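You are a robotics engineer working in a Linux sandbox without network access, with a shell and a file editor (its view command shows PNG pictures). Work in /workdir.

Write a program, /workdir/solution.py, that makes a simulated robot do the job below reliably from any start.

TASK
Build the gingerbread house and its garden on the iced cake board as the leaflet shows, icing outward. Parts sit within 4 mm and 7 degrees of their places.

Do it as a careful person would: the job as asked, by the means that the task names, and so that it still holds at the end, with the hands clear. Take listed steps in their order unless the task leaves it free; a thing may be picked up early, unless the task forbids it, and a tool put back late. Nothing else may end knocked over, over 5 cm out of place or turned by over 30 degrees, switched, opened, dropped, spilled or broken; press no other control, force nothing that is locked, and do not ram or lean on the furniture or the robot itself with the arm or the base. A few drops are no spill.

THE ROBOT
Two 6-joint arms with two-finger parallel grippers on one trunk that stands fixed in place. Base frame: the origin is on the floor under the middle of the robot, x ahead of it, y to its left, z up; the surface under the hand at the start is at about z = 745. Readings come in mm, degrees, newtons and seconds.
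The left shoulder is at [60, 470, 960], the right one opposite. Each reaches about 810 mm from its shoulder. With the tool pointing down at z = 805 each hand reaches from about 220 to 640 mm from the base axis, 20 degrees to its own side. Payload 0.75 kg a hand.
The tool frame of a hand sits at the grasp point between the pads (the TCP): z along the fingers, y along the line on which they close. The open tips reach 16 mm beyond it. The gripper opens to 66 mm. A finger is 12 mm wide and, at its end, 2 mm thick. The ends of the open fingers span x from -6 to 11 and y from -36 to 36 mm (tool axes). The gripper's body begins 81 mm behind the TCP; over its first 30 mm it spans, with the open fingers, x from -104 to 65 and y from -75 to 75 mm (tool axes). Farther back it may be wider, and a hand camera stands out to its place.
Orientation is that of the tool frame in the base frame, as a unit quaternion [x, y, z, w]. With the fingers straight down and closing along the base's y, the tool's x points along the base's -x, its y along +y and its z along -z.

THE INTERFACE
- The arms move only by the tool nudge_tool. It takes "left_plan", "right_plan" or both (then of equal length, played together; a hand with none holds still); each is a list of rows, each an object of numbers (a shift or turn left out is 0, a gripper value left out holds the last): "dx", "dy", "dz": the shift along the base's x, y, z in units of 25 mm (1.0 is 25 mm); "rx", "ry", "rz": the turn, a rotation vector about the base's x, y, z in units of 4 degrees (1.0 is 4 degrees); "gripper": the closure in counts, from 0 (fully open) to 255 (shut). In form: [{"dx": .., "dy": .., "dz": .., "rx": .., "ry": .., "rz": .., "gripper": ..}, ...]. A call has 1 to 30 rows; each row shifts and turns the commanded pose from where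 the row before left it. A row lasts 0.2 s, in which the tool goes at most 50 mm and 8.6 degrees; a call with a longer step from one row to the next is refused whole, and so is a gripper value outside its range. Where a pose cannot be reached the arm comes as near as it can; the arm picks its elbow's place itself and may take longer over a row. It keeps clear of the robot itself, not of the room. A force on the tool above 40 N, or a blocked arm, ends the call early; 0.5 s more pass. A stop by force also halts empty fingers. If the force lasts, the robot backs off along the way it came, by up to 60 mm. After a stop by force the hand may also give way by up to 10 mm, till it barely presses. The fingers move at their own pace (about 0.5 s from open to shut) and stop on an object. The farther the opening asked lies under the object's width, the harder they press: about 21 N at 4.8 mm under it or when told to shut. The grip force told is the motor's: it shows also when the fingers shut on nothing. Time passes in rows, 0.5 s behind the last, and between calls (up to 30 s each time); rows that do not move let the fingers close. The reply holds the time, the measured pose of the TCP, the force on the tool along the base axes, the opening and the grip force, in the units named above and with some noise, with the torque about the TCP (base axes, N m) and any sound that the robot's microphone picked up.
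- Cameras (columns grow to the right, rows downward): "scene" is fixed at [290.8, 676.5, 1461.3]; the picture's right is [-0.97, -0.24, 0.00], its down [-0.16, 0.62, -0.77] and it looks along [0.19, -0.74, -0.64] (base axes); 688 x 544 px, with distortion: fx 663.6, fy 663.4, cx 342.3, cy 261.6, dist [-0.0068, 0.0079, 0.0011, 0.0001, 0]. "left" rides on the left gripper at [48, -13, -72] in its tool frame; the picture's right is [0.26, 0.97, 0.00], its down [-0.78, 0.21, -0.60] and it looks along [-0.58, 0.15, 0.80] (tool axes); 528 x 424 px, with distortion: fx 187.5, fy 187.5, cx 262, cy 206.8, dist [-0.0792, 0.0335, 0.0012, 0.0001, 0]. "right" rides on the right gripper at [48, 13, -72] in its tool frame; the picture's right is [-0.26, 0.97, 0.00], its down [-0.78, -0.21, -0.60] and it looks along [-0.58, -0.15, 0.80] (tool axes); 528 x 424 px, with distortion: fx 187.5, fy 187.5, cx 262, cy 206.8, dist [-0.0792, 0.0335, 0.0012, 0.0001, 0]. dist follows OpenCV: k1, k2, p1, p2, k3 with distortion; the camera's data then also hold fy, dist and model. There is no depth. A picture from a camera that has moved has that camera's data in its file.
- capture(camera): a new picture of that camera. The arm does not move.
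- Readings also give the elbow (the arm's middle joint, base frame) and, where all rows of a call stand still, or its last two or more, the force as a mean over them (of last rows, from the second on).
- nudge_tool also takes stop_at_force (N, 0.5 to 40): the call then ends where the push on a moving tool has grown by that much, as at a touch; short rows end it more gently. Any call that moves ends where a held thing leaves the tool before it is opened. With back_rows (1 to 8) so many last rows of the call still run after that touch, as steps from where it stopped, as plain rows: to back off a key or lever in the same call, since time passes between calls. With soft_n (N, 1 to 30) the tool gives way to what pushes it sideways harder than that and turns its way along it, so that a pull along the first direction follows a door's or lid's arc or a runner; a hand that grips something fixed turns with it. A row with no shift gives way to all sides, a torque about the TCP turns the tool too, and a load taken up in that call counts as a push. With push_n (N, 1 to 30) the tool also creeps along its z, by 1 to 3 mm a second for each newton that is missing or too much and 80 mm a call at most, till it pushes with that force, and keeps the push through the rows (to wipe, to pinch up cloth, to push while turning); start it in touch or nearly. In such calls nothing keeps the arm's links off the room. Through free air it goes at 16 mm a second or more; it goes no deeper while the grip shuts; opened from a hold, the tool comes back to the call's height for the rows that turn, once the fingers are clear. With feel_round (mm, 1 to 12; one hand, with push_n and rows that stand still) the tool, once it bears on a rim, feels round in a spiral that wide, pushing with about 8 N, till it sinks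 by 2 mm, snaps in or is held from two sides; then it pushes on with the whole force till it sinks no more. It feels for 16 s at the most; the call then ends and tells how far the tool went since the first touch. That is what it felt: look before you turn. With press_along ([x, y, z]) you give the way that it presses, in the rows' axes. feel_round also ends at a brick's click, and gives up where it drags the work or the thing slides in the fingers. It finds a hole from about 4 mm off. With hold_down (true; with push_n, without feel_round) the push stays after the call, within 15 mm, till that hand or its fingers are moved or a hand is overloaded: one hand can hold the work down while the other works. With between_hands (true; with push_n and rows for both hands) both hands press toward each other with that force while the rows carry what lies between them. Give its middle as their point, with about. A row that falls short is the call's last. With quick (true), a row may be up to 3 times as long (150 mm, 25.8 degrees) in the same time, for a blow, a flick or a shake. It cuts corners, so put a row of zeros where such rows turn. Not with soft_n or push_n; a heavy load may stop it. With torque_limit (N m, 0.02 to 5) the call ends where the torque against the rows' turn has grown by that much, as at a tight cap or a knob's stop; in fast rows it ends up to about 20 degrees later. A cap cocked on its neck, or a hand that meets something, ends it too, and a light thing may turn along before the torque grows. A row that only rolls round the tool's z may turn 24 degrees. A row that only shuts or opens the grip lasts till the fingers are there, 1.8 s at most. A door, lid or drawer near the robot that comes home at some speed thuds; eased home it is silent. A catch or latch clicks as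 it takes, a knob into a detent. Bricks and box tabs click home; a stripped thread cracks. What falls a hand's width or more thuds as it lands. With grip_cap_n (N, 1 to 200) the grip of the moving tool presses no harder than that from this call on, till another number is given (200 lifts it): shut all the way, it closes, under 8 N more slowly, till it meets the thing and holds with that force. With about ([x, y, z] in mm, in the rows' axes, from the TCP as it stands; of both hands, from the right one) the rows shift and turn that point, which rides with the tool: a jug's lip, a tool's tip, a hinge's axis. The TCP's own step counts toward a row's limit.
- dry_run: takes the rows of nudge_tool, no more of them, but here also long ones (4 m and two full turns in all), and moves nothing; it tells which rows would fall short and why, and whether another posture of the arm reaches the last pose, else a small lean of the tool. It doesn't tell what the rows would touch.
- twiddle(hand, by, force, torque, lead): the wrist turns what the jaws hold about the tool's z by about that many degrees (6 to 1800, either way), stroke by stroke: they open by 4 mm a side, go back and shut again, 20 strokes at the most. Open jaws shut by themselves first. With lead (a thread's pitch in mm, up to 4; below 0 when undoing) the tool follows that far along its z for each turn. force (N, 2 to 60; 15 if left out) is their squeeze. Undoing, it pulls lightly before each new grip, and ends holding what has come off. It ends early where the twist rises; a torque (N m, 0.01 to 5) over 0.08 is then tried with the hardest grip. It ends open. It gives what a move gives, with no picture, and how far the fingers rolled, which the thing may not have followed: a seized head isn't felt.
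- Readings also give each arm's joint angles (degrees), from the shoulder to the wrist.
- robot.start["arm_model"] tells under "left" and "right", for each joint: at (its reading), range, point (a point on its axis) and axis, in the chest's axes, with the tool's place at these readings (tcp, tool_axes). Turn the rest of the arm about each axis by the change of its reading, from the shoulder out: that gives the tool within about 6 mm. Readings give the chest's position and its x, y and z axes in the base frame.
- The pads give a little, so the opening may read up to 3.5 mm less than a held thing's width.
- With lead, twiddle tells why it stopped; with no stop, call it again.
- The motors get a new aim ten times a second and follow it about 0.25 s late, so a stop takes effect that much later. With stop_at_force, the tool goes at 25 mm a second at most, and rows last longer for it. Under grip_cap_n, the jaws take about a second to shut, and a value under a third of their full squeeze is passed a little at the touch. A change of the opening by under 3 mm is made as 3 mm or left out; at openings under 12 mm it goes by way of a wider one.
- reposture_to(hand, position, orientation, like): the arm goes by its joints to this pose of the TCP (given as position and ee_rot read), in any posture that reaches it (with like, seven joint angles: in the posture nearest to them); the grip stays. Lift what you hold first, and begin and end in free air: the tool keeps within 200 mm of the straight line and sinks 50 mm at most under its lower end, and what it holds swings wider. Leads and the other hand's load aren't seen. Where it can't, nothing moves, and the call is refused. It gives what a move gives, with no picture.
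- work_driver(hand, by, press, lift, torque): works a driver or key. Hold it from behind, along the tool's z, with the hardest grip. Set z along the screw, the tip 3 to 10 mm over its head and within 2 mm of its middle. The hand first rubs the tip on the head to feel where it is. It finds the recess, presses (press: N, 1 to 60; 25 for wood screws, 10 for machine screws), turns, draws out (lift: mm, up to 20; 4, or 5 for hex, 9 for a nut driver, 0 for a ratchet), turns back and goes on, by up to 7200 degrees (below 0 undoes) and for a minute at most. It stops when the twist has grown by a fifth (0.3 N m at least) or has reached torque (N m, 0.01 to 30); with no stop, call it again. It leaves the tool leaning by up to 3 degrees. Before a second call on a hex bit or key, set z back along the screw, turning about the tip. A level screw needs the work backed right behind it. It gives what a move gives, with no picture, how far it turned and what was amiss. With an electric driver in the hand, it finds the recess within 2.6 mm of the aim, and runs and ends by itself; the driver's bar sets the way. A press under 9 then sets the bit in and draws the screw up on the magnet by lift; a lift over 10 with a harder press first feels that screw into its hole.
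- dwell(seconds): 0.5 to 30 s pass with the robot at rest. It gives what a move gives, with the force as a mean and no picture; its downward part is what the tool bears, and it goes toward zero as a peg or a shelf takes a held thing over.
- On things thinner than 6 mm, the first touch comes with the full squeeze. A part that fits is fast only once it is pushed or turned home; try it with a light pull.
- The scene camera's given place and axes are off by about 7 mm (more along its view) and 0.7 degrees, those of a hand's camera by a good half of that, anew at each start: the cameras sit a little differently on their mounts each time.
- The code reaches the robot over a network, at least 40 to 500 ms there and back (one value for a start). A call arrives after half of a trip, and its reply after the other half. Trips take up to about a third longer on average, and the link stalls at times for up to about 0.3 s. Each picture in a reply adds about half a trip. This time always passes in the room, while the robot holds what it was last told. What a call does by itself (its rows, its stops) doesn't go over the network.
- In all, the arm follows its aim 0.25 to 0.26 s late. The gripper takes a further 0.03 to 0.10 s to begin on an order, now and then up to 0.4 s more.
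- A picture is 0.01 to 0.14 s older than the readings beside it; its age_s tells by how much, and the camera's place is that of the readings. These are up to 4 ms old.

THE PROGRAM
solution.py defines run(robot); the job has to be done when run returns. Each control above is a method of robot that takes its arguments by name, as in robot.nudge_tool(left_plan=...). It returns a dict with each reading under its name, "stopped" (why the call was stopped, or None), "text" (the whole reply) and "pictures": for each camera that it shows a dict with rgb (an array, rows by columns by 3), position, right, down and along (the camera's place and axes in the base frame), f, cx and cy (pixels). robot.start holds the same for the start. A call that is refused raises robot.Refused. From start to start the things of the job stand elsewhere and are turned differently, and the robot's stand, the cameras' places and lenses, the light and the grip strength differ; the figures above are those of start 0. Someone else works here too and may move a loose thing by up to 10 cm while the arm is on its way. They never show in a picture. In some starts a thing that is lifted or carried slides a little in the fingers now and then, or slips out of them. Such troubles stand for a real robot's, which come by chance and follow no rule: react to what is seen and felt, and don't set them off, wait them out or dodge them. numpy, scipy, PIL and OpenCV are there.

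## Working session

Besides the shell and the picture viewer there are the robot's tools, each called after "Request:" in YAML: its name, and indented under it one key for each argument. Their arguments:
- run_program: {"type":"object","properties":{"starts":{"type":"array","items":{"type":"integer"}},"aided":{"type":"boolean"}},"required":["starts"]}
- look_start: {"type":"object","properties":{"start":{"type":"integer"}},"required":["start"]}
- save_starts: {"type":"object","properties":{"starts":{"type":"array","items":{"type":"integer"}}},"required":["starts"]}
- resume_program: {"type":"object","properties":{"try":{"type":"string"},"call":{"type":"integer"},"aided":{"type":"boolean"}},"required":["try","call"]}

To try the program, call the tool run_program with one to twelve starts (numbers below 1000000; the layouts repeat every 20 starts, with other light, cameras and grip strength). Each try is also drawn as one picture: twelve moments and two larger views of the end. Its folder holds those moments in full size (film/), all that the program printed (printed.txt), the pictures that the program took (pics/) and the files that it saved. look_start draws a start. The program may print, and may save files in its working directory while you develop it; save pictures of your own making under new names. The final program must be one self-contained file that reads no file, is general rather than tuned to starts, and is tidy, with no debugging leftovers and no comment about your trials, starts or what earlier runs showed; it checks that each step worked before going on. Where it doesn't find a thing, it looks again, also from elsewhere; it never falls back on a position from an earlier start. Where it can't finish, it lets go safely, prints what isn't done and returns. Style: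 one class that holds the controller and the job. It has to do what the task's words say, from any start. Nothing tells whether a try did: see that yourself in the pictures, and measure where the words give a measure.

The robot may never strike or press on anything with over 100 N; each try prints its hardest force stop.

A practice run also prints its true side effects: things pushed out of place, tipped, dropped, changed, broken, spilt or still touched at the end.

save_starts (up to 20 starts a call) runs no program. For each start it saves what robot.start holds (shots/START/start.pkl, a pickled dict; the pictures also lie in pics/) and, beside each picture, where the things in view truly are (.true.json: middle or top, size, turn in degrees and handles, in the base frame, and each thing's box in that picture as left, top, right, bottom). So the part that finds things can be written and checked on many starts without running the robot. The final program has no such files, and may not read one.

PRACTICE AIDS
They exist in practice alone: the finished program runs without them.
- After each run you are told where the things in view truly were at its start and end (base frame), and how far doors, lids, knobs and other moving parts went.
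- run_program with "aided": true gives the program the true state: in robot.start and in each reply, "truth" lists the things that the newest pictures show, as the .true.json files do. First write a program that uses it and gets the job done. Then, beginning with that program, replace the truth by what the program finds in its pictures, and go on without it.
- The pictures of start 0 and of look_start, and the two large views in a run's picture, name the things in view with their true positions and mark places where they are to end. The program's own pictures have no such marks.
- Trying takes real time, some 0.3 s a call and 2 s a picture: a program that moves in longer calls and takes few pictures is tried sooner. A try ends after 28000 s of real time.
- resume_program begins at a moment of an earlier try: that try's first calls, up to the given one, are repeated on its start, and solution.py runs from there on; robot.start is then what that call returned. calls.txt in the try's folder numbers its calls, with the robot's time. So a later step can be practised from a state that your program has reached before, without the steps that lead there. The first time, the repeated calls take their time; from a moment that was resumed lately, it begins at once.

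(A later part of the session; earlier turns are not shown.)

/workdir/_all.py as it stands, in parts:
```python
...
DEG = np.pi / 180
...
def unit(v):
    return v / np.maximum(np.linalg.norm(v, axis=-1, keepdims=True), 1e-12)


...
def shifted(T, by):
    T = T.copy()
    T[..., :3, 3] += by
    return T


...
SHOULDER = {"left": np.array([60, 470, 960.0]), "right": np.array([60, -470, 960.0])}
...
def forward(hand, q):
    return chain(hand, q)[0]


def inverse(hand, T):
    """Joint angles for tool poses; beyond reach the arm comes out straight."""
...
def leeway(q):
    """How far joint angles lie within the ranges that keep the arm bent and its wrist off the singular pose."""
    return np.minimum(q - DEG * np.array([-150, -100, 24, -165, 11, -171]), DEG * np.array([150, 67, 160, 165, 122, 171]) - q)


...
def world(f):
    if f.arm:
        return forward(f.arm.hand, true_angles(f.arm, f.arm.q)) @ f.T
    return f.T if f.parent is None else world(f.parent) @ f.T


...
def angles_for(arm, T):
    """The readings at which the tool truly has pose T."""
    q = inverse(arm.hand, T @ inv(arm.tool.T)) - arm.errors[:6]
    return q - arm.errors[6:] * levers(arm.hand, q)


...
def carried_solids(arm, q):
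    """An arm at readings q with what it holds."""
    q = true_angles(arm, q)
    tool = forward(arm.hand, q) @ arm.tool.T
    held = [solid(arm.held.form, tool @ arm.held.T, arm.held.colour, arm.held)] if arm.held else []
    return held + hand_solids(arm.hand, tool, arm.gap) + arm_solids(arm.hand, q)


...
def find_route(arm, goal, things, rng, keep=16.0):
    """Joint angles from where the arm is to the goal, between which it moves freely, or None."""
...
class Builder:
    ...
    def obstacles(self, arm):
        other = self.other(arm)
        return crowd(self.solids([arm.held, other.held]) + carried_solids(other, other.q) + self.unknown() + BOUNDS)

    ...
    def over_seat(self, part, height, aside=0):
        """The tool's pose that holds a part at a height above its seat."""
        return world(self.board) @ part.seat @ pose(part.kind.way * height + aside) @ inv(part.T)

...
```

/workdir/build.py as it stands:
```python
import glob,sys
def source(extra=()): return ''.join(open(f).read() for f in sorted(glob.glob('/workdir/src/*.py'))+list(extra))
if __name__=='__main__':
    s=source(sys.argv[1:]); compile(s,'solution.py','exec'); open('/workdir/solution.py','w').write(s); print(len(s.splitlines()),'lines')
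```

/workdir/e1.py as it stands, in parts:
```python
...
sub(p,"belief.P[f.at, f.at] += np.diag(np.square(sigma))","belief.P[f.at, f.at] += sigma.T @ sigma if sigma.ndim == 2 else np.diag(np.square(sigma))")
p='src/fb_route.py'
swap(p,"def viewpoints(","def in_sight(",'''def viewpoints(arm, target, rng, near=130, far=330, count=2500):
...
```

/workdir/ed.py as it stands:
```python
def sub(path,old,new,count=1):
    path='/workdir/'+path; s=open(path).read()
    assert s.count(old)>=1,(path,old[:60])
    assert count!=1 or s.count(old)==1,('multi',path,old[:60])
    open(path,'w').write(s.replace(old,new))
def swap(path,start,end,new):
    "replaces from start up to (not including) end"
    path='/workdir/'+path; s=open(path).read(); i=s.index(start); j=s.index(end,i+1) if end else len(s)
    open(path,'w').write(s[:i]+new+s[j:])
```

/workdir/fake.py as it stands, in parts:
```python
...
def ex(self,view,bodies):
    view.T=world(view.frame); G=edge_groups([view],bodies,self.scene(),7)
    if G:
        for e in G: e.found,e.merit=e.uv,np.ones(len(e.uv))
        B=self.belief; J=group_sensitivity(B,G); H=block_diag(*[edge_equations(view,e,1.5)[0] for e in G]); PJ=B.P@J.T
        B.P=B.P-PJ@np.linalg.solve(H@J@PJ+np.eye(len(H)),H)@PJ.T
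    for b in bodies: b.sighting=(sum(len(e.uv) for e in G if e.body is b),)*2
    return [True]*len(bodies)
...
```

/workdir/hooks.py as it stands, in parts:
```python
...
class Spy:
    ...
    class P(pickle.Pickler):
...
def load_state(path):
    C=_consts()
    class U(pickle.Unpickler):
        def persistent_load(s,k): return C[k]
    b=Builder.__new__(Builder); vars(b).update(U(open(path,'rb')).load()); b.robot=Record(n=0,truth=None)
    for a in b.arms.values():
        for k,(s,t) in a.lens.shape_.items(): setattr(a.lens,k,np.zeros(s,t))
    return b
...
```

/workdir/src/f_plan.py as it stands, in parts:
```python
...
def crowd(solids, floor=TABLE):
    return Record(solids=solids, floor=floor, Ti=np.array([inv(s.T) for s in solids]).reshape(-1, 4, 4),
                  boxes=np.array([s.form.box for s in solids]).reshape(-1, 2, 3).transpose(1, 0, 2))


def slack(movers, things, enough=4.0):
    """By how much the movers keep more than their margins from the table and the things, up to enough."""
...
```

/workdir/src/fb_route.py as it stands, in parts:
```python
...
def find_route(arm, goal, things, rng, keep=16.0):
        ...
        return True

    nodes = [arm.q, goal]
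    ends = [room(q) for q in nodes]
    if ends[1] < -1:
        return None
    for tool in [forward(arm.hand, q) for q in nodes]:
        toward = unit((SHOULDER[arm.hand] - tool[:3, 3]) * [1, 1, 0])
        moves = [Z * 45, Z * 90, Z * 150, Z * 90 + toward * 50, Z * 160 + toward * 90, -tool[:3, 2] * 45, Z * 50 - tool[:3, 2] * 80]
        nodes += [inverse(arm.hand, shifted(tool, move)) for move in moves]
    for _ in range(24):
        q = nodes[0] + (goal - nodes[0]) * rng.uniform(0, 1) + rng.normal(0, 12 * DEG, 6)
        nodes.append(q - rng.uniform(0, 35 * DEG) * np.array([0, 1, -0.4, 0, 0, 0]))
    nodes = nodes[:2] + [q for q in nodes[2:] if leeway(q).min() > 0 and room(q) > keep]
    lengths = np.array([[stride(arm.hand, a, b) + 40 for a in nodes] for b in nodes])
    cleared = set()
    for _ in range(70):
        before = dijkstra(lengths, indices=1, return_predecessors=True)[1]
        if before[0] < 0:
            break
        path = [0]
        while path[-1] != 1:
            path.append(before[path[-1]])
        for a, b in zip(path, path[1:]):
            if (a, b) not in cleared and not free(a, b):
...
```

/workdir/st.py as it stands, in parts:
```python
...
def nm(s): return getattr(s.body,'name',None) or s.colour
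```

```bash
cd /workdir && tail -n 45 /tmp/fake16/log.txt | cut -c1-200; cat src/cc_belief.py
```

```text
    ~~~~~~~^^
  File "/workdir/solution.py", line 2475, in build
    if not self.advance():
           ~~~~~~~~~~~~^^
  File "/workdir/solution.py", line 2619, in advance
    dump_state(self,'st%04d.pkl'%self.robot.n); return _adv(self)
                                                       ~~~~^^^^^^
  File "/workdir/solution.py", line 2458, in advance
    self.carry_out(part, self.plan(part, place))
    ~~~~~~~~~~~~~~^^^^^^^^^^^^^^^^^^^^^^^^^^^^^^
  File "/workdir/solution.py", line 2572, in carry_out
    def carry_out(self,part,p): show_plan(p); return _carry(self,part,p)
                                                     ~~~~~~^^^^^^^^^^^^^
  File "/workdir/solution.py", line 2305, in carry_out
    self.put(part, plan[-1])
    ~~~~~~~~^^^^^^^^^^^^^^^^
  File "/workdir/solution.py", line 2520, in g
    try: return f(self,*a,**k)
                ~^^^^^^^^^^^^^
  File "/workdir/solution.py", line 2566, in put
    try: return _put(self,part,option,*a,**k)
                ~~~~^^^^^^^^^^^^^^^^^^^^^^^^^
  File "/workdir/solution.py", line 2139, in put
    self.sight_well(arm, part, base, attempt > 0)
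    ~~~~~~~~~~~~~~~^^^^^^^^^^^^^^^^^^^^^^^^^^^^^^
  File "/workdir/solution.py", line 2102, in sight_well
    self.watch(self.other(arm), [part] + base, self.board, part.kind.keys, way_in, anew=anew or again > 0)
    ~~~~~~~~~~^^^^^^^^^^^^^^^^^^^^^^^^^^^^^^^^^^^^^^^^^^^^^^^^^^^^^^^^^^^^^^^^^^^^^^^^^^^^^^^^^^^^^^^^^^^^
  File "/workdir/solution.py", line 2520, in g
    try: return f(self,*a,**k)
                ~^^^^^^^^^^^^^
  File "/workdir/solution.py", line 1801, in watch
    choices.append((left_at(q) / good + 0.05 * cost, q))
                    ~~~~~~~^^^
  File "/workdir/solution.py", line 1789, in left_at
    left = foreseen_doubt(self.belief, arm.lens, bodies, self.scene(), part, other, points)
  File "/workdir/solution.py", line 1466, in foreseen_doubt
    belief.P = kept - PJ @ np.linalg.solve(H @ J @ PJ + np.eye(len(H)), H) @ PJ.T
                           ~~~~~~~~~~~~~~~^^^^^^^^^^^^^^^^^^^^^^^^^^^^^^^^
    r = gufunc(a, b, signature=signature)
    raise LinAlgError("Singular matrix")
numpy.linalg.LinAlgError: Singular matrix

# ---------------------------------------------------------------- the belief
# All poses are frames in one Kalman filter. A frame hangs on a parent; a tool's frame hangs on its arm, whose joints
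# truly stand off their readings by a fixed amount and by a sag that grows with gravity's lever.

def new_belief():
    return Record(frames=[], arms=[], P=np.zeros((0, 0)))


def new_unknowns(belief, sigma):
    belief.P = block_diag(belief.P, np.diag(np.square(sigma)))
    return slice(len(belief.P) - len(sigma), len(belief.P))


def six(shift, turn):
    """Deviations for a frame from those of its place (mm) and its turn (degrees)."""
    return np.r_[np.ones(3) * shift, np.ones(3) * turn * DEG]


TOOL_NOISE = six(0.7, 0.15)


def new_frame(belief, T, sigma, parent=None, arm=None, **more):
    belief.frames.append(Record(T=T, parent=parent, arm=arm, at=new_unknowns(belief, sigma), **more))
    return belief.frames[-1]


def new_arm(belief, hand, q, mount):
    arm = Record(hand=hand, q=q, errors=np.zeros(12), at=new_unknowns(belief, DEG * np.r_[1.5, 1, 1, 3, 3, 3, 0, .7, .7, 1, 1, 0]))
    arm.tool = new_frame(belief, np.eye(4), TOOL_NOISE, arm=arm)
    arm.camera = new_frame(belief, mount, six(4, 0.4), arm.tool)
    belief.arms.append(arm)
    return arm


def levers(hand, q):
    """Gravity's lever about each joint, in half metres."""
    T, points, axes = chain(hand, q)
    return np.sum(axes * np.cross(T[:3, 3] - T[:3, 2] * 110 - points, -Z), 1) / 500


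def true_angles(arm, q):
    return q + arm.errors[:6] + arm.errors[6:] * levers(arm.hand, q)


def world(f):
    if f.arm:
        return forward(f.arm.hand, true_angles(f.arm, f.arm.q)) @ f.T
    return f.T if f.parent is None else world(f.parent) @ f.T


def adjoint(T):
    """Turns a small nudge of a frame at pose T into the same motion in the axes that T is given in."""
    A = np.zeros((6, 6))
    A[:3, :3] = A[3:, 3:] = T[:3, :3]
    A[:3, 3:] = np.cross(T[:3, 3], T[:3, :3].T).T
    return A


def sensitivity(belief, f):
    """How a frame moves in the base axes with each unknown."""
    if f is None:
        return np.zeros((6, len(belief.P)))
    J = sensitivity(belief, f.parent)
    J[:, f.at] = adjoint(world(f))
    if f.arm:
        _, points, axes = chain(f.arm.hand, true_angles(f.arm, f.arm.q))
        twists = np.c_[np.cross(points, axes), axes].T
        J[:, f.arm.at] = np.c_[twists, twists * levers(f.arm.hand, f.arm.q)]
    return J


def relative_sensitivity(belief, f, other):
    """How a frame is nudged against another one with each unknown."""
    return adjoint(inv(world(f))) @ (sensitivity(belief, f) - sensitivity(belief, other))


def doubt(belief, f, other, points=((0, 0, 0),)):
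    """The largest deviation (mm) of points of a frame against another frame."""
    J = relative_sensitivity(belief, f, other)
    S = J @ belief.P @ J.T
    moves = [adjoint(pose(-np.array(p, float)))[:3] for p in points]
    return max(np.sqrt(np.linalg.eigvalsh(A @ S @ A.T)[-1]) for A in moves)


def shift_belief(belief, step):
    for f in belief.frames:
        if step[f.at].any():
            f.T = nudged(f.T, step[f.at])
    for arm in belief.arms:
        arm.errors = arm.errors + step[arm.at]


def snapshot(belief):
    return [(f.T, f.parent) for f in belief.frames], [arm.errors for arm in belief.arms], belief.P.copy()


def restore(belief, kept):
    for f, (T, parent) in zip(belief.frames, kept[0]):
        f.T, f.parent = T, parent
    for arm, errors in zip(belief.arms, kept[1]):
        arm.errors = errors
    belief.P = kept[2].copy()


def loosen(belief, f, sigma, keep=1.0):
    """Adds doubt to a frame, along its axes or along rows of nudges, and keeps only that share of what tied it to the rest."""
    belief.P[f.at] *= keep
    belief.P[:, f.at] *= keep
    belief.P[f.at, f.at] += sigma.T @ sigma if sigma.ndim == 2 else np.diag(np.square(sigma))


def set_frame(belief, f, T, sigma, parent=None):
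    f.T, f.parent = T, parent
    loosen(belief, f, sigma, 0)


def hang(belief, f, parent):
    """Gives a frame a new parent without moving it."""
    A = np.eye(len(belief.P))
    A[f.at] = relative_sensitivity(belief, f, parent)
    belief.P = A @ belief.P @ A.T
    f.T, f.parent = (world(f) if parent is None else inv(world(parent)) @ world(f)), parent


def set_angles(belief, arm, q):
    """New readings; what was learnt of the tool's local error fades as the arm moves on."""
    keep = np.exp(-np.linalg.norm(q - arm.q) / (40 * DEG))
    arm.q, arm.tool.T = q, between(np.eye(4), arm.tool.T, keep)
    loosen(belief, arm.tool, TOOL_NOISE * np.sqrt(1 - keep ** 2), keep)


def angles_for(arm, T):
    """The readings at which the tool truly has pose T."""
    q = inverse(arm.hand, T @ inv(arm.tool.T)) - arm.errors[:6]
    return q - arm.errors[6:] * levers(arm.hand, q)
```

```bash
cd /workdir && cat src/d_fit.py; cat st.py; cat > t48.py <<'E'
from st import *
import glob
for f in sorted(glob.glob('/tmp/fake16/st*.pkl')):
    b=load_state(f); P=b.belief.P; e=np.linalg.eigvalsh((P+P.T)/2); print(f,np.abs(P-P.T).max(),e[0],e[-1])
E
python t48.py
```

```text
# ---------------------------------------------------------------- fitting shapes to pictures
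# A body is a frame with a shape. The scene lists all that may hide it: records of a shape, its pose and its colour.

def tone(rgb):
    """Redness, blueness and brightness, as logarithms."""
    log = np.log(rgb + 10)
    return np.stack([log[..., 0] - log[..., 1], log[..., 2] - log[..., 1], log.mean(-1)], -1)


def unlike(tones, colour):
    """How many deviations the tones lie from a colour."""
    if colour == "stripes":
        return np.minimum(unlike(tones, "red"), unlike(tones, "white"))
    knots, bright = COLOURS[colour].T, tones[..., 2]
    red, red_spread, blue, blue_spread = (np.interp(bright, knots[0], values).astype(np.float32) for values in knots[1:])
    beyond = np.maximum(np.maximum(knots[0, 0] - bright, bright - knots[0, -1]) + 0.1, 0)
    return np.sqrt(((tones[..., 0] - red) / red_spread) ** 2 + ((tones[..., 1] - blue) / blue_spread) ** 2 + (beyond / 0.14) ** 2)


def likeness(view, colour, blur=0):
    """A map of how well each pixel has the colour, from 0 to 1."""
    if (colour, blur) not in view.maps:
        view.maps[colour, blur] = (cv2.GaussianBlur(likeness(view, colour), (0, 0), blur) if blur
                                   else np.clip((3.8 - unlike(view.tones, colour)) / 1.6, 0, 1).astype(np.float32))
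    return view.maps[colour, blur]


def first_hit(view, scene, d):
    """Depth and index of the thing that each ray from the camera meets first."""
    depths = np.full((len(scene) + 1, len(d)), 1e9)
    for row, thing in zip(depths, scene):
        row[:] = cast(thing.form, apply(inv(thing.T), view.T[:3, 3]), d @ thing.T[:3, :3])
    return depths.min(0), depths.argmin(0)


def visible_edges(view, body, scene, spacing=3.5):
    """Points on the body's outline that the view should show against another colour."""
    T = world(body)
    eye = apply(inv(T), view.T[:3, 3])
    rows, colours = outline(body.form, eye)
    length = np.linalg.norm(rows[:, 1] - rows[:, 0], axis=1)
    points, which, share = dotted(rows[:, 0], rows[:, 1], 0.8)
    along = unit(rows[:, 1] - rows[:, 0])[which]
    uv = project(view, apply(T, points))
    tangent = project(view, apply(T, points + along * 0.1)) - uv
    scale = np.linalg.norm(tangent, axis=1) * 10
    run = np.cumsum(np.where(inside(view, uv, 4), scale * (length / np.bincount(which))[which], 0))
    corner = np.minimum(share, 1 - share) * length[which] * scale
    keep = np.flatnonzero((np.diff(run // spacing, prepend=0) > 0) & ((corner > 1.2) | (length[which] < 6)))
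    points, uv, which, along = points[keep], uv[keep], which[keep], along[keep]
    out = np.cross(along, points - eye)
    out = unit(out * np.sign(np.sum(out * rows[which, 2], 1))[:, None])
    normal = unit(tangent[keep])[:, ::-1] * [1, -1]
    normal *= np.sign(np.sum(normal * (project(view, apply(T, points + out * 0.1)) - uv), 1))[:, None]
    colours, reach = colours[which], np.linalg.norm(points - eye, axis=1)
    keep = cast(body.form, eye, unit(points + out * 0.15 - eye)) > reach - 2.5
    others = [thing for thing in scene if thing.body is not body]
    if others and keep.any():
        depth, hit = first_hit(view, others, rays(view, np.concatenate([uv + 3 * normal, uv - 2.5 * normal])))
        behind = np.array([thing.colour for thing in others] + [""])[hit[:len(uv)]]
        keep &= (depth[:len(uv)] > reach - 3) & (depth[len(uv):] > reach - 3)
        keep &= (behind != colours) | (depth[:len(uv)] < reach + 1) & (colours != body.colour)
    return Record(view=view, body=body, points=points[keep], uv=uv[keep], normal=normal[keep], colours=colours[keep], segment=which[keep],
                  bias=np.hypot(0.3, 0.25 * view.K[0, 0] / reach[keep]))


def measure_edges(view, edges, reach):
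    """Looks along each outline point's normal for the step out of its colour."""
    steps = np.arange(-2 * reach - 4, 2 * reach + 5) / 2
    path = edges.uv[:, None] + steps[:, None] * edges.normal[:, None]
    aside = edges.normal[:, None, ::-1] * [0.8, -0.8]
    profile = (lookup(view.rgb, path + aside) + lookup(view.rgb, path - aside)) / 2
    tones = tone(profile)
    slope = np.linalg.norm(profile[:, 2:] - profile[:, :-2], axis=2)
    off = np.zeros(tones.shape[:2], np.float32)
    for colour in np.unique(edges.colours):
        off[edges.colours == colour] = unlike(tones[edges.colours == colour], colour)
    inner, outer = off[:, 1:-7], off[:, 7:-1]
    contrast = np.linalg.norm((tones[:, 7:-1] - tones[:, 1:-7]) * np.float32([2, 2, 1]), axis=2)
    before, peak, after = slope[:, 2:-4], slope[:, 3:-3], slope[:, 4:-2]
    parted = np.clip((outer - inner + 0.3) / 1.2, 0.4 * np.isin(edges.colours, ("white", "stripes"))[:, None], 1)
    merit = (np.clip((4.6 - inner) / 1.5, 0, 1) * parted * np.clip((contrast - 0.07) / 0.2, 0, 1)
             * (peak >= before) * (peak > after) * inside(view, path[:, 4:-4]))
    strength = np.sqrt(peak / np.maximum((peak * (merit > 0)).max(1, keepdims=True), 1e-6))
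    best = np.argmax(merit * strength * np.exp(-np.square(steps[4:-4] / reach)), 1)
    rows = np.arange(len(best))
    b, p, a = before[rows, best], peak[rows, best], after[rows, best]
    shift = steps[4:-4][best] + 0.25 * (a - b) / np.maximum(2 * p - a - b, 1e-6)
    edges.merit, edges.dark = merit[rows, best], tones[:, len(steps) // 2 + np.array([-3, 3]), 2].max(1) < 3.55
    edges.found = edges.uv + np.where(edges.merit > 0, shift, 0)[:, None] * edges.normal
    return edges


def misses(view, edges):
    """How far each found edge lies from the outline (pixels), and how the outline moves as the body is nudged."""
    p = edges.points
    uv = np.split(project(view, apply(world(edges.body), np.concatenate([p, p + X * 0.05, p + Y * 0.05, p + Z * 0.05]))), 4)
    gradient = np.stack([np.sum((moved - uv[0]) * edges.normal, 1) * 20 for moved in uv[1:]], 1)
    return np.sum((edges.found - uv[0]) * edges.normal, 1), np.c_[gradient, np.cross(p, gradient)]


def edge_equations(view, edges, tolerance):
    """Robust normal equations for the body's nudge; its edges may be seen a little too far out or in, each and all together."""
    miss, J = misses(view, edges)
    J = lifted(J, 1)
    weight = edges.merit / ((0.8 * tolerance) ** 2 + np.bincount(edges.segment, edges.merit)[edges.segment] * edges.bias ** 2)
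    weight /= (1 + (miss / tolerance) ** 2) ** 2
    H, g = J.T @ (J * weight[:, None]), J.T @ (miss * weight)
    share = H[:6, 6] / (H[6, 6] + 1 / 0.2 ** 2)
    return H[:6, :6] - np.outer(share, H[6, :6]), g[:6] - share * g[6]


def edge_groups(views, bodies, scene, spacing):
    """The edges of each body in each view, from where the cameras are believed to be."""
    for view in views:
        view.T = world(view.frame)
    return [edges for view in views for body in bodies if len((edges := visible_edges(view, body, scene, spacing)).uv) > 2]


def group_sensitivity(belief, groups):
    return np.concatenate([relative_sensitivity(belief, edges.body, edges.view.frame) for edges in groups])


def fit(belief, views, bodies, scene, reaches=(8, 4, 2.5), blurs=()):
    """Corrects the belief so that the bodies' outlines lie on the views' edges; gives the edges of each body in each view."""
    total = search(belief, edge_groups(views, bodies, scene(), 9), blurs) if blurs else np.zeros(len(belief.P))
    for reach in reaches:
        groups = [measure_edges(edges.view, edges, reach) for edges in edge_groups(views, bodies, scene(), 3.5 if reach < 5 else 5)]
        if not groups:
            return []
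        J = group_sensitivity(belief, groups)
        PJ = belief.P @ J.T
        S = J @ PJ + np.diag(np.tile(six(0.12, 0.08) ** 2, len(groups)))
        for share in (0.8, 0.5, 0.35, 0.3):
            H, g = zip(*[edge_equations(edges.view, edges, max(reach * share, 0.8)) for edges in groups])
            H = block_diag(*H)
            gain = np.linalg.solve((H @ S + np.eye(len(S))).T, PJ.T).T
            step = gain @ (np.concatenate(g) + H @ J @ total) - total
            shift_belief(belief, step)
            total += step
            for view in views:
                view.T = world(view.frame)
    belief.P = belief.P - gain @ H @ PJ.T
    belief.P = (belief.P + belief.P.T) / 2
    for edges in groups:
        edges.good = (edges.merit > 0.2) & (np.abs(misses(edges.view, edges)[0]) < 1.3)
    return groups


def careful_fit(belief, views, bodies, scene):
    """A fit that seeks as far round as the doubt asks for."""
    spread = max(doubt(belief, body, view.frame, body.form.box) * view.K[0, 0]
                 / apart(world(body) @ pose(body.form.middle), world(view.frame))[0] for view in views for body in bodies)
    blurs = [blur for blur in (10, 7, 5, 3.5, 2.5, 1.5) if blur < spread] if spread > 4 else ()
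    return fit(belief, views, bodies, scene, (8, 4, 2.5) if spread > 1.5 else (4, 2.5), blurs)


def support(groups, body=None):
    """How many outline points were found where the fit has them, and how many were looked for outside deep shadow."""
    good = np.concatenate([edges.good[edges.good | ~edges.dark] for edges in groups if body is None or edges.body is body] + [[]])
    return int(good.sum()), len(good)


def agreement(view, edges, steps, blur):
    """For each trial nudge of a body: how well its outline then parts its colours from the rest, or its white from other white."""
    p = edges.points @ Rotation.from_rotvec(steps[:, 3:]).as_matrix().transpose(0, 2, 1) + steps[:, None, :3]
    uv = project(view, apply(world(edges.body), p.reshape(-1, 3))).reshape(len(steps), -1, 2)
    total = np.zeros(len(steps))
    for colour in np.unique(edges.colours):
        pick = edges.colours == colour
        sides = uv[:, pick] + np.multiply.outer((-1, 1), edges.normal[pick] * (blur + 0.7))[:, None]
        inner, outer = lookup(likeness(view, "red" if colour == "stripes" else colour, blur), sides)
        if colour == "white":
            outer *= 1 - np.minimum(np.abs(np.subtract(*lookup(cv2.GaussianBlur(view.tones[..., 2], (0, 0), blur), sides))) * 3, 0.7)
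        total += np.sum((inner - outer) * inside(view, uv[:, pick]), 1)
    return total


def search(belief, groups, blurs, count=400):
    """Shifts the belief, within its doubt, to where the bodies' colours fit best, by ever narrower random trials."""
    if not groups:
        return np.zeros(len(belief.P))
    J = group_sensitivity(belief, groups)
    scale = np.tile([1, 1, 1, 60, 60, 60], len(groups))[:, None]
    values, vectors = np.linalg.eigh(J * scale @ belief.P @ (J * scale).T)
    wide = values >= min(0.5, values[-1])
    modes = belief.P @ (J * scale).T @ (vectors[:, wide] / np.sqrt(values[wide]))
    rng, n = np.random.default_rng(0), wide.sum()
    best, spread = np.zeros((1, n)), np.eye(n)
    for blur in blurs:
        trials = np.r_[best, best[rng.integers(len(best), size=count)] + rng.standard_normal((count, n)) @ np.linalg.cholesky(spread).T]
        steps = np.split(trials @ (J @ modes).T, len(groups), 1)
        score = sum(agreement(edges.view, edges, step, blur) for edges, step in zip(groups, steps)) - 0.1 * np.sum(trials ** 2, 1)
        best = trials[np.argsort(-score)[:12]]
        spread = 0.2 * spread + 0.25 * np.atleast_2d(np.cov(best.T))
    shift_belief(belief, modes @ best[0])
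    return modes @ best[0]


"from st import *: source + hooks, for looking into dumped states"
import sys,os
from build import source
os.makedirs('/tmp/pl',exist_ok=True); os.chdir('/tmp/pl')
open('/workdir/_all.py','w').write(source(['/workdir/hooks.py']))
exec(compile(source(['/workdir/hooks.py']),'/workdir/_all.py','exec'))
LOG=sys.stdout
def nm(s): return getattr(s.body,'name',None) or s.colour
/tmp/fake16/st0000.pkl 0.0 0.0 144.0
/tmp/fake16/st0270.pkl 4.181771766972181e-10 -6.161161871653324e-16 5.36766317891247
/tmp/fake16/st0314.pkl 7.229785165506486e-09 -2.0287911879655827e-16 5.322319964039428
/tmp/fake16/st0378.pkl 2.591608883042648e-07 -1.9092113520357053e-16 5.29790545138982
/tmp/fake16/st0443.pkl 6.475793150088503e-06 -1.8046370914192412e-16 5.274753065363242
/tmp/fake16/st0497.pkl 8.968138591810768e-05 -3.5298903290104566e-16 5.251985891124603
/tmp/fake16/st0544.pkl 0.001400065280356265 -1.8347739904271986e-16 5.220707806823557
/tmp/fake16/st0585.pkl 0.019375111437419705 -2.1789798260388393e-16 5.199298394138555
/tmp/fake16/st0711.pkl 0.18149300782089647 -0.048665129367590335 5.1765069623197295
/tmp/fake16/st0763.pkl 3019.482023757804 -145.5489225712866 17.72960068014107
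/tmp/fake16/st0859.pkl 7.4734619419559385e+53 -3.256832681912693e+52 6.21405481320165e+52Traceback (most recent call last):
  File "/workdir/t48.py", line 4, in <module>
    b=load_state(f); P=b.belief.P; e=np.linalg.eigvalsh((P+P.T)/2); print(f,np.abs(P-P.T).max(),e[0],e[-1])
  File "/workdir/_all.py", line 2605, in load_state
    for a in b.arms.values():
             ^^^^^^
AttributeError: 'Builder' object has no attribute 'arms'. Did you mean: 'parts'?
```

```bash
cd /workdir && python - <<'E'
from ed import *
sub('fake.py',"np.eye(len(H)),H)@PJ.T\n","np.eye(len(H)),H)@PJ.T; B.P=(B.P+B.P.T)/2\n")
E
export OMP_NUM_THREADS=1; (time timeout 570 python fake.py 16) > /tmp/o1.txt 2>&1 & (time timeout 570 python fake.py 10) > /tmp/o2.txt 2>&1; wait; cat /tmp/o1.txt /tmp/o2.txt; grep -h "SETBACK\|Trace\|Error" /tmp/fake16/log.txt /tmp/fake10/log.txt; grep -h "PLAN\|took\|slide\|fetch" /tmp/fake10/log.txt | cut -c1-170
```

```text
The house and its garden are b | placed 16 setbacks 0 calls 1134 cpu 231

real	3m55.151s
user	3m50.136s
sys	0m1.261s
The house and its garden are b | placed 16 setbacks 2 calls 1267 cpu 304

real	5m7.503s
user	5m3.433s
sys	0m1.262s
1189.7   SETBACK0 no free way for the left arm
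1189.7   SETBACK1 no free way for the left arm
   0.0  (working_pose took 21.0s cpu)
   0.0  #0 fetch board [403.2  93.  758. ]
   0.0   #0 slide board [403.2  93.  758. ]
  36.1  (working_pose took 43.5s cpu)
  36.1  #33 fetch board [377.8  93.4 758. ]
  36.1   #33 slide board [377.8  93.4 758. ]
  65.9  #58 fetch board [377.8  93.5 758. ]
  65.9  (plan took 6.6s cpu)
  65.9  PLAN r@[ 0. -0. -0.] tilt 10 depth 16 r@[ 0. -0. -0.] tilt 9 depth 16 cost 3.1 stopover at [ 327.8 -105.6  756. ]
 120.6  (plan took 8.6s cpu)
 120.6  PLAN r@[-0. -0. -0.] tilt 4 depth 16 r@[-0. -0. -0.] tilt 4 depth 16 cost 4.2 stopover at [ 376.9 -105.8  756. ]
 169.2  (plan took 6.8s cpu)
 169.2  PLAN l@[ 0. -0. -0.] tilt 24 depth 16 l@[ 0. -0. -0.] tilt 24 depth 16 cost 2.3 stopover at [321.6 246.1 756. ]
 221.4  (plan took 4.1s cpu)
 221.4  PLAN r@[-0.  0. 12.] tilt 5 depth 16 r@[-0.  0. 12.] tilt 5 depth 16 cost 3.3 stopover at [342.5 -63.  745. ]
 251.8  (plan took 4.5s cpu)
 251.8  PLAN l@[-0. -0. 12.] tilt 9 depth 16 l@[-0. -0. 12.] tilt 9 depth 16 cost 1.6 stopover at [399.4 240.5 745. ]
 298.1  (plan took 3.9s cpu)
 298.1  (plan took 4.5s cpu)
 298.1  PLAN r@[-0.  0. 12.] tilt 29 depth 16 r@[-0.  0. 12.] tilt 29 depth 16 cost 2.7 stopover at [305.4 -67.  745. ]
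 339.7  (plan took 6.9s cpu)
 339.7  PLAN r@[ 0. -0. 12.] tilt 13 depth 16 r@[ 0. -0. 12.] tilt 13 depth 16 cost 1.1 stopover at [383.2  17.3 758.5]
 373.0  (plan took 7.7s cpu)
 373.0  PLAN l@[ 0. -0. 12.] tilt 15 depth 16 l@[ 0. -0. 12.] tilt 14 depth 16 cost 1.6 stopover at [568.9 210.4 745. ]
 413.7  (plan took 3.6s cpu)
 413.7 (prepare took 152.5s cpu)
 413.7 PLAN l@[ 0.  0. 39.] tilt 4 depth 25 l@[ 0.  0. 39.] tilt 4 depth 25 cost 0.7 
 461.6 PLAN l@[-1.  0. 38.] tilt 20 depth 31 l@[-1.  0. 38.] tilt 20 depth 31 cost 0.9 
 502.6 PLAN l@[ 2.  0. 62.] tilt 16 depth 55 l@[ 2.  0. 62.] tilt 16 depth 55 cost 1.4 
 554.3 PLAN l@[ 3.  0. 66.] tilt 20 depth 55 l@[ 3.  0. 66.] tilt 20 depth 55 cost 1.5 
 619.9 PLAN l@[ 1.  0. 49.] tilt 10 depth 55 l@[ 1.  0. 49.] tilt 46 depth 55 cost 1.4 
 670.5 #585 fetch panel rack [487.2 320.2 745. ]
 670.5  #585 slide panel rack [487.2 320.2 745. ]
 696.7 PLAN l@[-58.   0.  33.] tilt 35 depth 34 l@[-58.   0.  33.] tilt 55 depth 34 cost 4.9 
 744.1 PLAN r@[-0.  1. -7.] tilt 19 depth 14 r@[-0.  1. -7.] tilt 19 depth 14 cost 0.8 
 794.3 (plan took 3.3s cpu)
 794.3 PLAN r@[ 9.  0. 30.] tilt 30 depth 30 l@[-10.   0.   9.] tilt 44 depth 30 r@[18.  0.  4.] tilt 131 depth 18 l@[-3.  0. 26.] tilt 4 depth 51 cost 9.0 
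 932.0 PLAN r@[13.  0. 25.] tilt 15 depth 43 r@[13.  0. 25.] tilt 15 depth 43 cost 3.2 
 976.8  (travel took 4.6s cpu)
 993.6 (plan took 3.4s cpu)
 993.6 PLAN r@[ 1.  0. 51.] tilt 40 depth 25 l@[-14.   0.  16.] tilt 36 depth 25 cost 4.1 
1066.7 PLAN r@[-12.   0.  36.] tilt 11 depth 43 r@[-12.   0.  36.] tilt 11 depth 43 cost 2.3 
1126.2 (plan took 8.8s cpu)
1126.2 PLAN r@[ 0. -0. -0.] tilt 3 depth 16 r@[ 0. -0. -0.] tilt 3 depth 16 cost 2.0 stopover at [ 305.1 -119.6  756. ]
1152.9 PLAN l@[ 0. -0. -0.] tilt 23 depth 16 l@[ 0. -0. -0.] tilt 57 depth 16 cost 1.0 
1179.6  (travel took 3.2s cpu)
1189.7  (travel took 6.7s cpu)
1189.7 PLAN held l@[-0. -0. -0.] tilt 57 depth 16 cost 0.4 
1189.7  (travel took 7.3s cpu)
1189.7 PLAN held l@[-0. -0. -0.] tilt 57 depth 16 cost 0.4 
1200.1  (travel took 6.9s cpu)
1226.9 PLAN l@[ 0. -0. -0.] tilt 16 depth 16 l@[ 0. -0. -0.] tilt 64 depth 16 cost 1.2 
1268.0 (plan took 3.2s cpu)
1268.0 PLAN l@[ 0.  0. 12.] tilt 1 depth 16 l@[ 0.  0. 12.] tilt 0 depth 16 cost 0.6 
1314.7 PLAN l@[ 0. -0. 12.] tilt 14 depth 16 l@[ 0. -0. 12.] tilt 14 depth 16 cost 1.3 
1363.7 (plan took 3.6s cpu)
1363.7 PLAN l@[-0. -0. 12.] tilt 0 depth 16 l@[-0. -0. 12.] tilt 0 depth 16 cost 0.6 
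1413.5 (inspect took 4.8s cpu)
```

```bash
cd /workdir && awk '$1>1170 && $1<1215' /tmp/fake10/log.txt | grep -v "^ *[0-9.]* *V[0-9]" | cut -c1-150 | head -40; cat > t48.py <<'E'
from st import *
b=load_state('/tmp/fake10/sb0.pkl')
for h,a in b.arms.items(): print(h,a.q/DEG,world(a.tool)[:3,3],a.held and a.held.name,a.gap)
a=b.arms['left']; p=a.held; q=angles_for(a,b.over_seat(p,33)); print(q/DEG)
things=b.obstacles(a)
for qq in (a.q,q):
    print([(round(slack([m],things,45),1)) for m in carried_solids(a,qq)])
for keep in (16,9,4):
    t=time.process_time(); r=find_route(a,q,things,b.rng,keep); print(keep,r and np.array(r)/DEG,time.process_time()-t)
E
python t48.py
```

```text
1179.6  (travel took 3.2s cpu)
1181.2  glide l 6.0 n2 miss [-0.2 -0.1  0.1] 0.6deg F [0 0 0] gap 30.896500000000003
1184.4  glide l 30.1 n4 miss [-0.   0.1  0. ] 0.1deg F [0 0 0] gap 30.896500000000003
1186.5  gap l 0 -> 21.896500000000003 grip 0
1189.7  glide l 34.0 n4 miss [0.1 0.2 0. ] 0.3deg F [0 0 0] gap 21.896500000000003
1189.7  FOLLOW 1/1 moved 0.0 0.0deg
1189.7 #1066 put lollipop left
1189.7  #1066 travel left 
1189.7   #1066 retire right
1189.7   SETBACK0 no free way for the left arm
1189.7  (travel took 6.7s cpu)
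1189.7 PRINT Setback: no free way for the left arm.
1189.7 #1066 plan lollipop [-40. -48.  41.]
1189.7 PLAN held l@[-0. -0. -0.] tilt 57 depth 16 cost 0.4 
1189.7 #1066 put lollipop left
1189.7  #1066 travel left 
1189.7   #1066 retire right
1189.7   SETBACK1 no free way for the left arm
1189.7  (travel took 7.3s cpu)
1189.7 PRINT Setback: no free way for the left arm.
1189.7 #1066 plan lollipop [-40. -48.  41.]
1189.7 PLAN held l@[-0. -0. -0.] tilt 57 depth 16 cost 0.4 
1189.7 #1066 put lollipop left
1189.7  #1066 travel left 
1189.7   #1066 retire right
1200.1  (travel took 6.9s cpu)
1200.1  FOLLOW 1/1 moved 0.0 0.0deg
1200.1  #1070 watch right [lollipop,board,wall] board  [?,?,?]
1200.1   #1070 travel right 
left [-69.   52.6  59.7   6.6  44.9 166. ] [ 300.8 -112.5  797. ] lollipop 21.896500000000003
right [-30.  -24.  112.   -0.   80.  113.6] [ 297.5 -607.1 1073.3] None 30.896500000000003
[-23.8  29.7 113.3 -87.3  48.8 137. ]
[np.float64(32.9), np.float64(36.4), np.float64(36.5), np.float64(18.8), 45, 45]
[np.float64(7.5), np.float64(13.1), np.float64(6.4), 45, 45, 45]
16 None 1.6071417319999999
9 None 1.8833909569999996
4 None 2.304356971
```

```bash
cd /workdir && cat > t48.py <<'E'
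from st import *
b=load_state('/tmp/fake10/sb0.pkl')
a=b.arms['left']; p=a.held; q=angles_for(a,b.over_seat(p,33))
things=b.obstacles(a)
tool=forward('left',q); toward=unit((SHOULDER['left']-tool[:3,3])*[1,1,0])
for move in [Z*20,Z * 45, Z * 90, Z * 150, Z * 90 + toward * 50, Z * 160 + toward * 90, -tool[:3, 2] * 45, Z * 50 - tool[:3, 2] * 80]:
    qq=inverse('left',shifted(tool,move)); print(move,qq/DEG,leeway(qq).min()/DEG,[(round(slack([m],things,45),1)) for m in carried_solids(a,qq)])
print([(nm(s),round(slack(carried_solids(a,q)[:3],crowd([s],-np.inf),45))) for s in things.solids if slack(carried_solids(a,q)[:3],crowd([s],-np.inf),45)<30])
E
python t48.py
```

```text
[ 0.  0. 20.] [-23.8  26.7 113.3 -84.7  49.  133. ] 38.003177384129565 [np.float64(5.0), np.float64(7.9), np.float64(9.7), 45, 45, 45]
[ 0.  0. 45.] [-23.8  23.2 112.9 -81.4  49.5 127.8] 38.48016653887778 [np.float64(10.4), np.float64(8.8), np.float64(22.1), 45, 45, 45]
[ 0.  0. 90.] [-23.8  17.4 111.3 -75.3  51.  118.3] 39.99495250726756 [np.float64(17.6), np.float64(27.8), 45, 45, 45, 45]
[  0.   0. 150.] [-23.8  11.1 107.1 -67.7  54.3 105.8] 43.3300107005337 [45.0, 45, 45, 45, 45, 45]
[-37.1  33.5  90. ] [-21.1  10.4 122.2 -77.   52.  123.9] 37.8029786265864 [45.0, 45, 45, 45, 45, 45]
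[-66.8  60.3 160. ] [-18.3  -4.  124.6 -67.7  57.8 110.6] 35.403236518220226 [45, 45, 45, 45, 45, 45]
[-1.5 37.6 24.6] [-18.5  24.2 116.9 -81.8  52.2 134.8] 36.19560475202621 [np.float64(42.7), np.float64(38.0), np.float64(39.8), 45, 45, 45]
[-2.7 66.9 93.8] [-14.1  13.3 116.8 -71.6  57.8 122.7] 43.179977923412196 [45, 45, 45, 45, 45, 45]
[('board', 21), ('wall', 13), ('door gable', 20), ('roof', 6)]
```

```bash
cd /workdir && python - <<'E'
from ed import *
sub('src/fb_route.py','''        moves = [Z * 45, Z * 90, Z * 150, Z * 90 + toward * 50, Z * 160 + toward * 90, -tool[:3, 2] * 45, Z * 50 - tool[:3, 2] * 80]
''','''        moves = [Z * up + toward * back for up, back in ((45, 0), (90, 0), (150, 0), (90, 50), (160, 90), (250, 70))]
        moves += [Z * up - tool[:3, 2] * back for up, back in ((0, 45), (50, 80))]
''')
sub('src/fb_route.py','for _ in range(70):','for _ in range(200):')
E
cat > t48.py <<'E'
from st import *
b=load_state('/tmp/fake10/sb0.pkl')
a=b.arms['left']; p=a.held; q=angles_for(a,b.over_seat(p,33))
things=b.obstacles(a)
for keep in (16,16,16,16,9,4):
    t=time.process_time(); r=find_route(a,q,things,b.rng,keep); print(keep,r and [forward('left',x)[:3,3].round() for x in r],time.process_time()-t)
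E
python t48.py; python build.py hooks.py exp.py
```

```text
16 [array([291., -97., 838.]), array([ 308.,   59., 1021.]), array([413., 216., 935.]), array([416., 149., 841.])] 2.5671339950000003
16 [array([310.,  -6., 954.]), array([ 349.,  210., 1001.]), array([379., 183., 931.]), array([416., 149., 841.])] 1.7957632620000004
16 [array([291., -97., 838.]), array([ 415.,   21., 1007.]), array([379., 183., 931.]), array([416., 149., 841.])] 2.835115686
16 [array([282., -66., 887.]), array([ 436.,  131., 1014.]), array([414., 187., 866.]), array([416., 149., 841.])] 2.5206016679999994
9 [array([282., -66., 887.]), array([344., 142., 958.]), array([379., 183., 931.]), array([416., 149., 841.])] 2.107599561999999
4 [array([ 316.,   79., 1005.]), array([379., 183., 931.]), array([416., 149., 841.])] 3.2067012670000015
2661 lines
```

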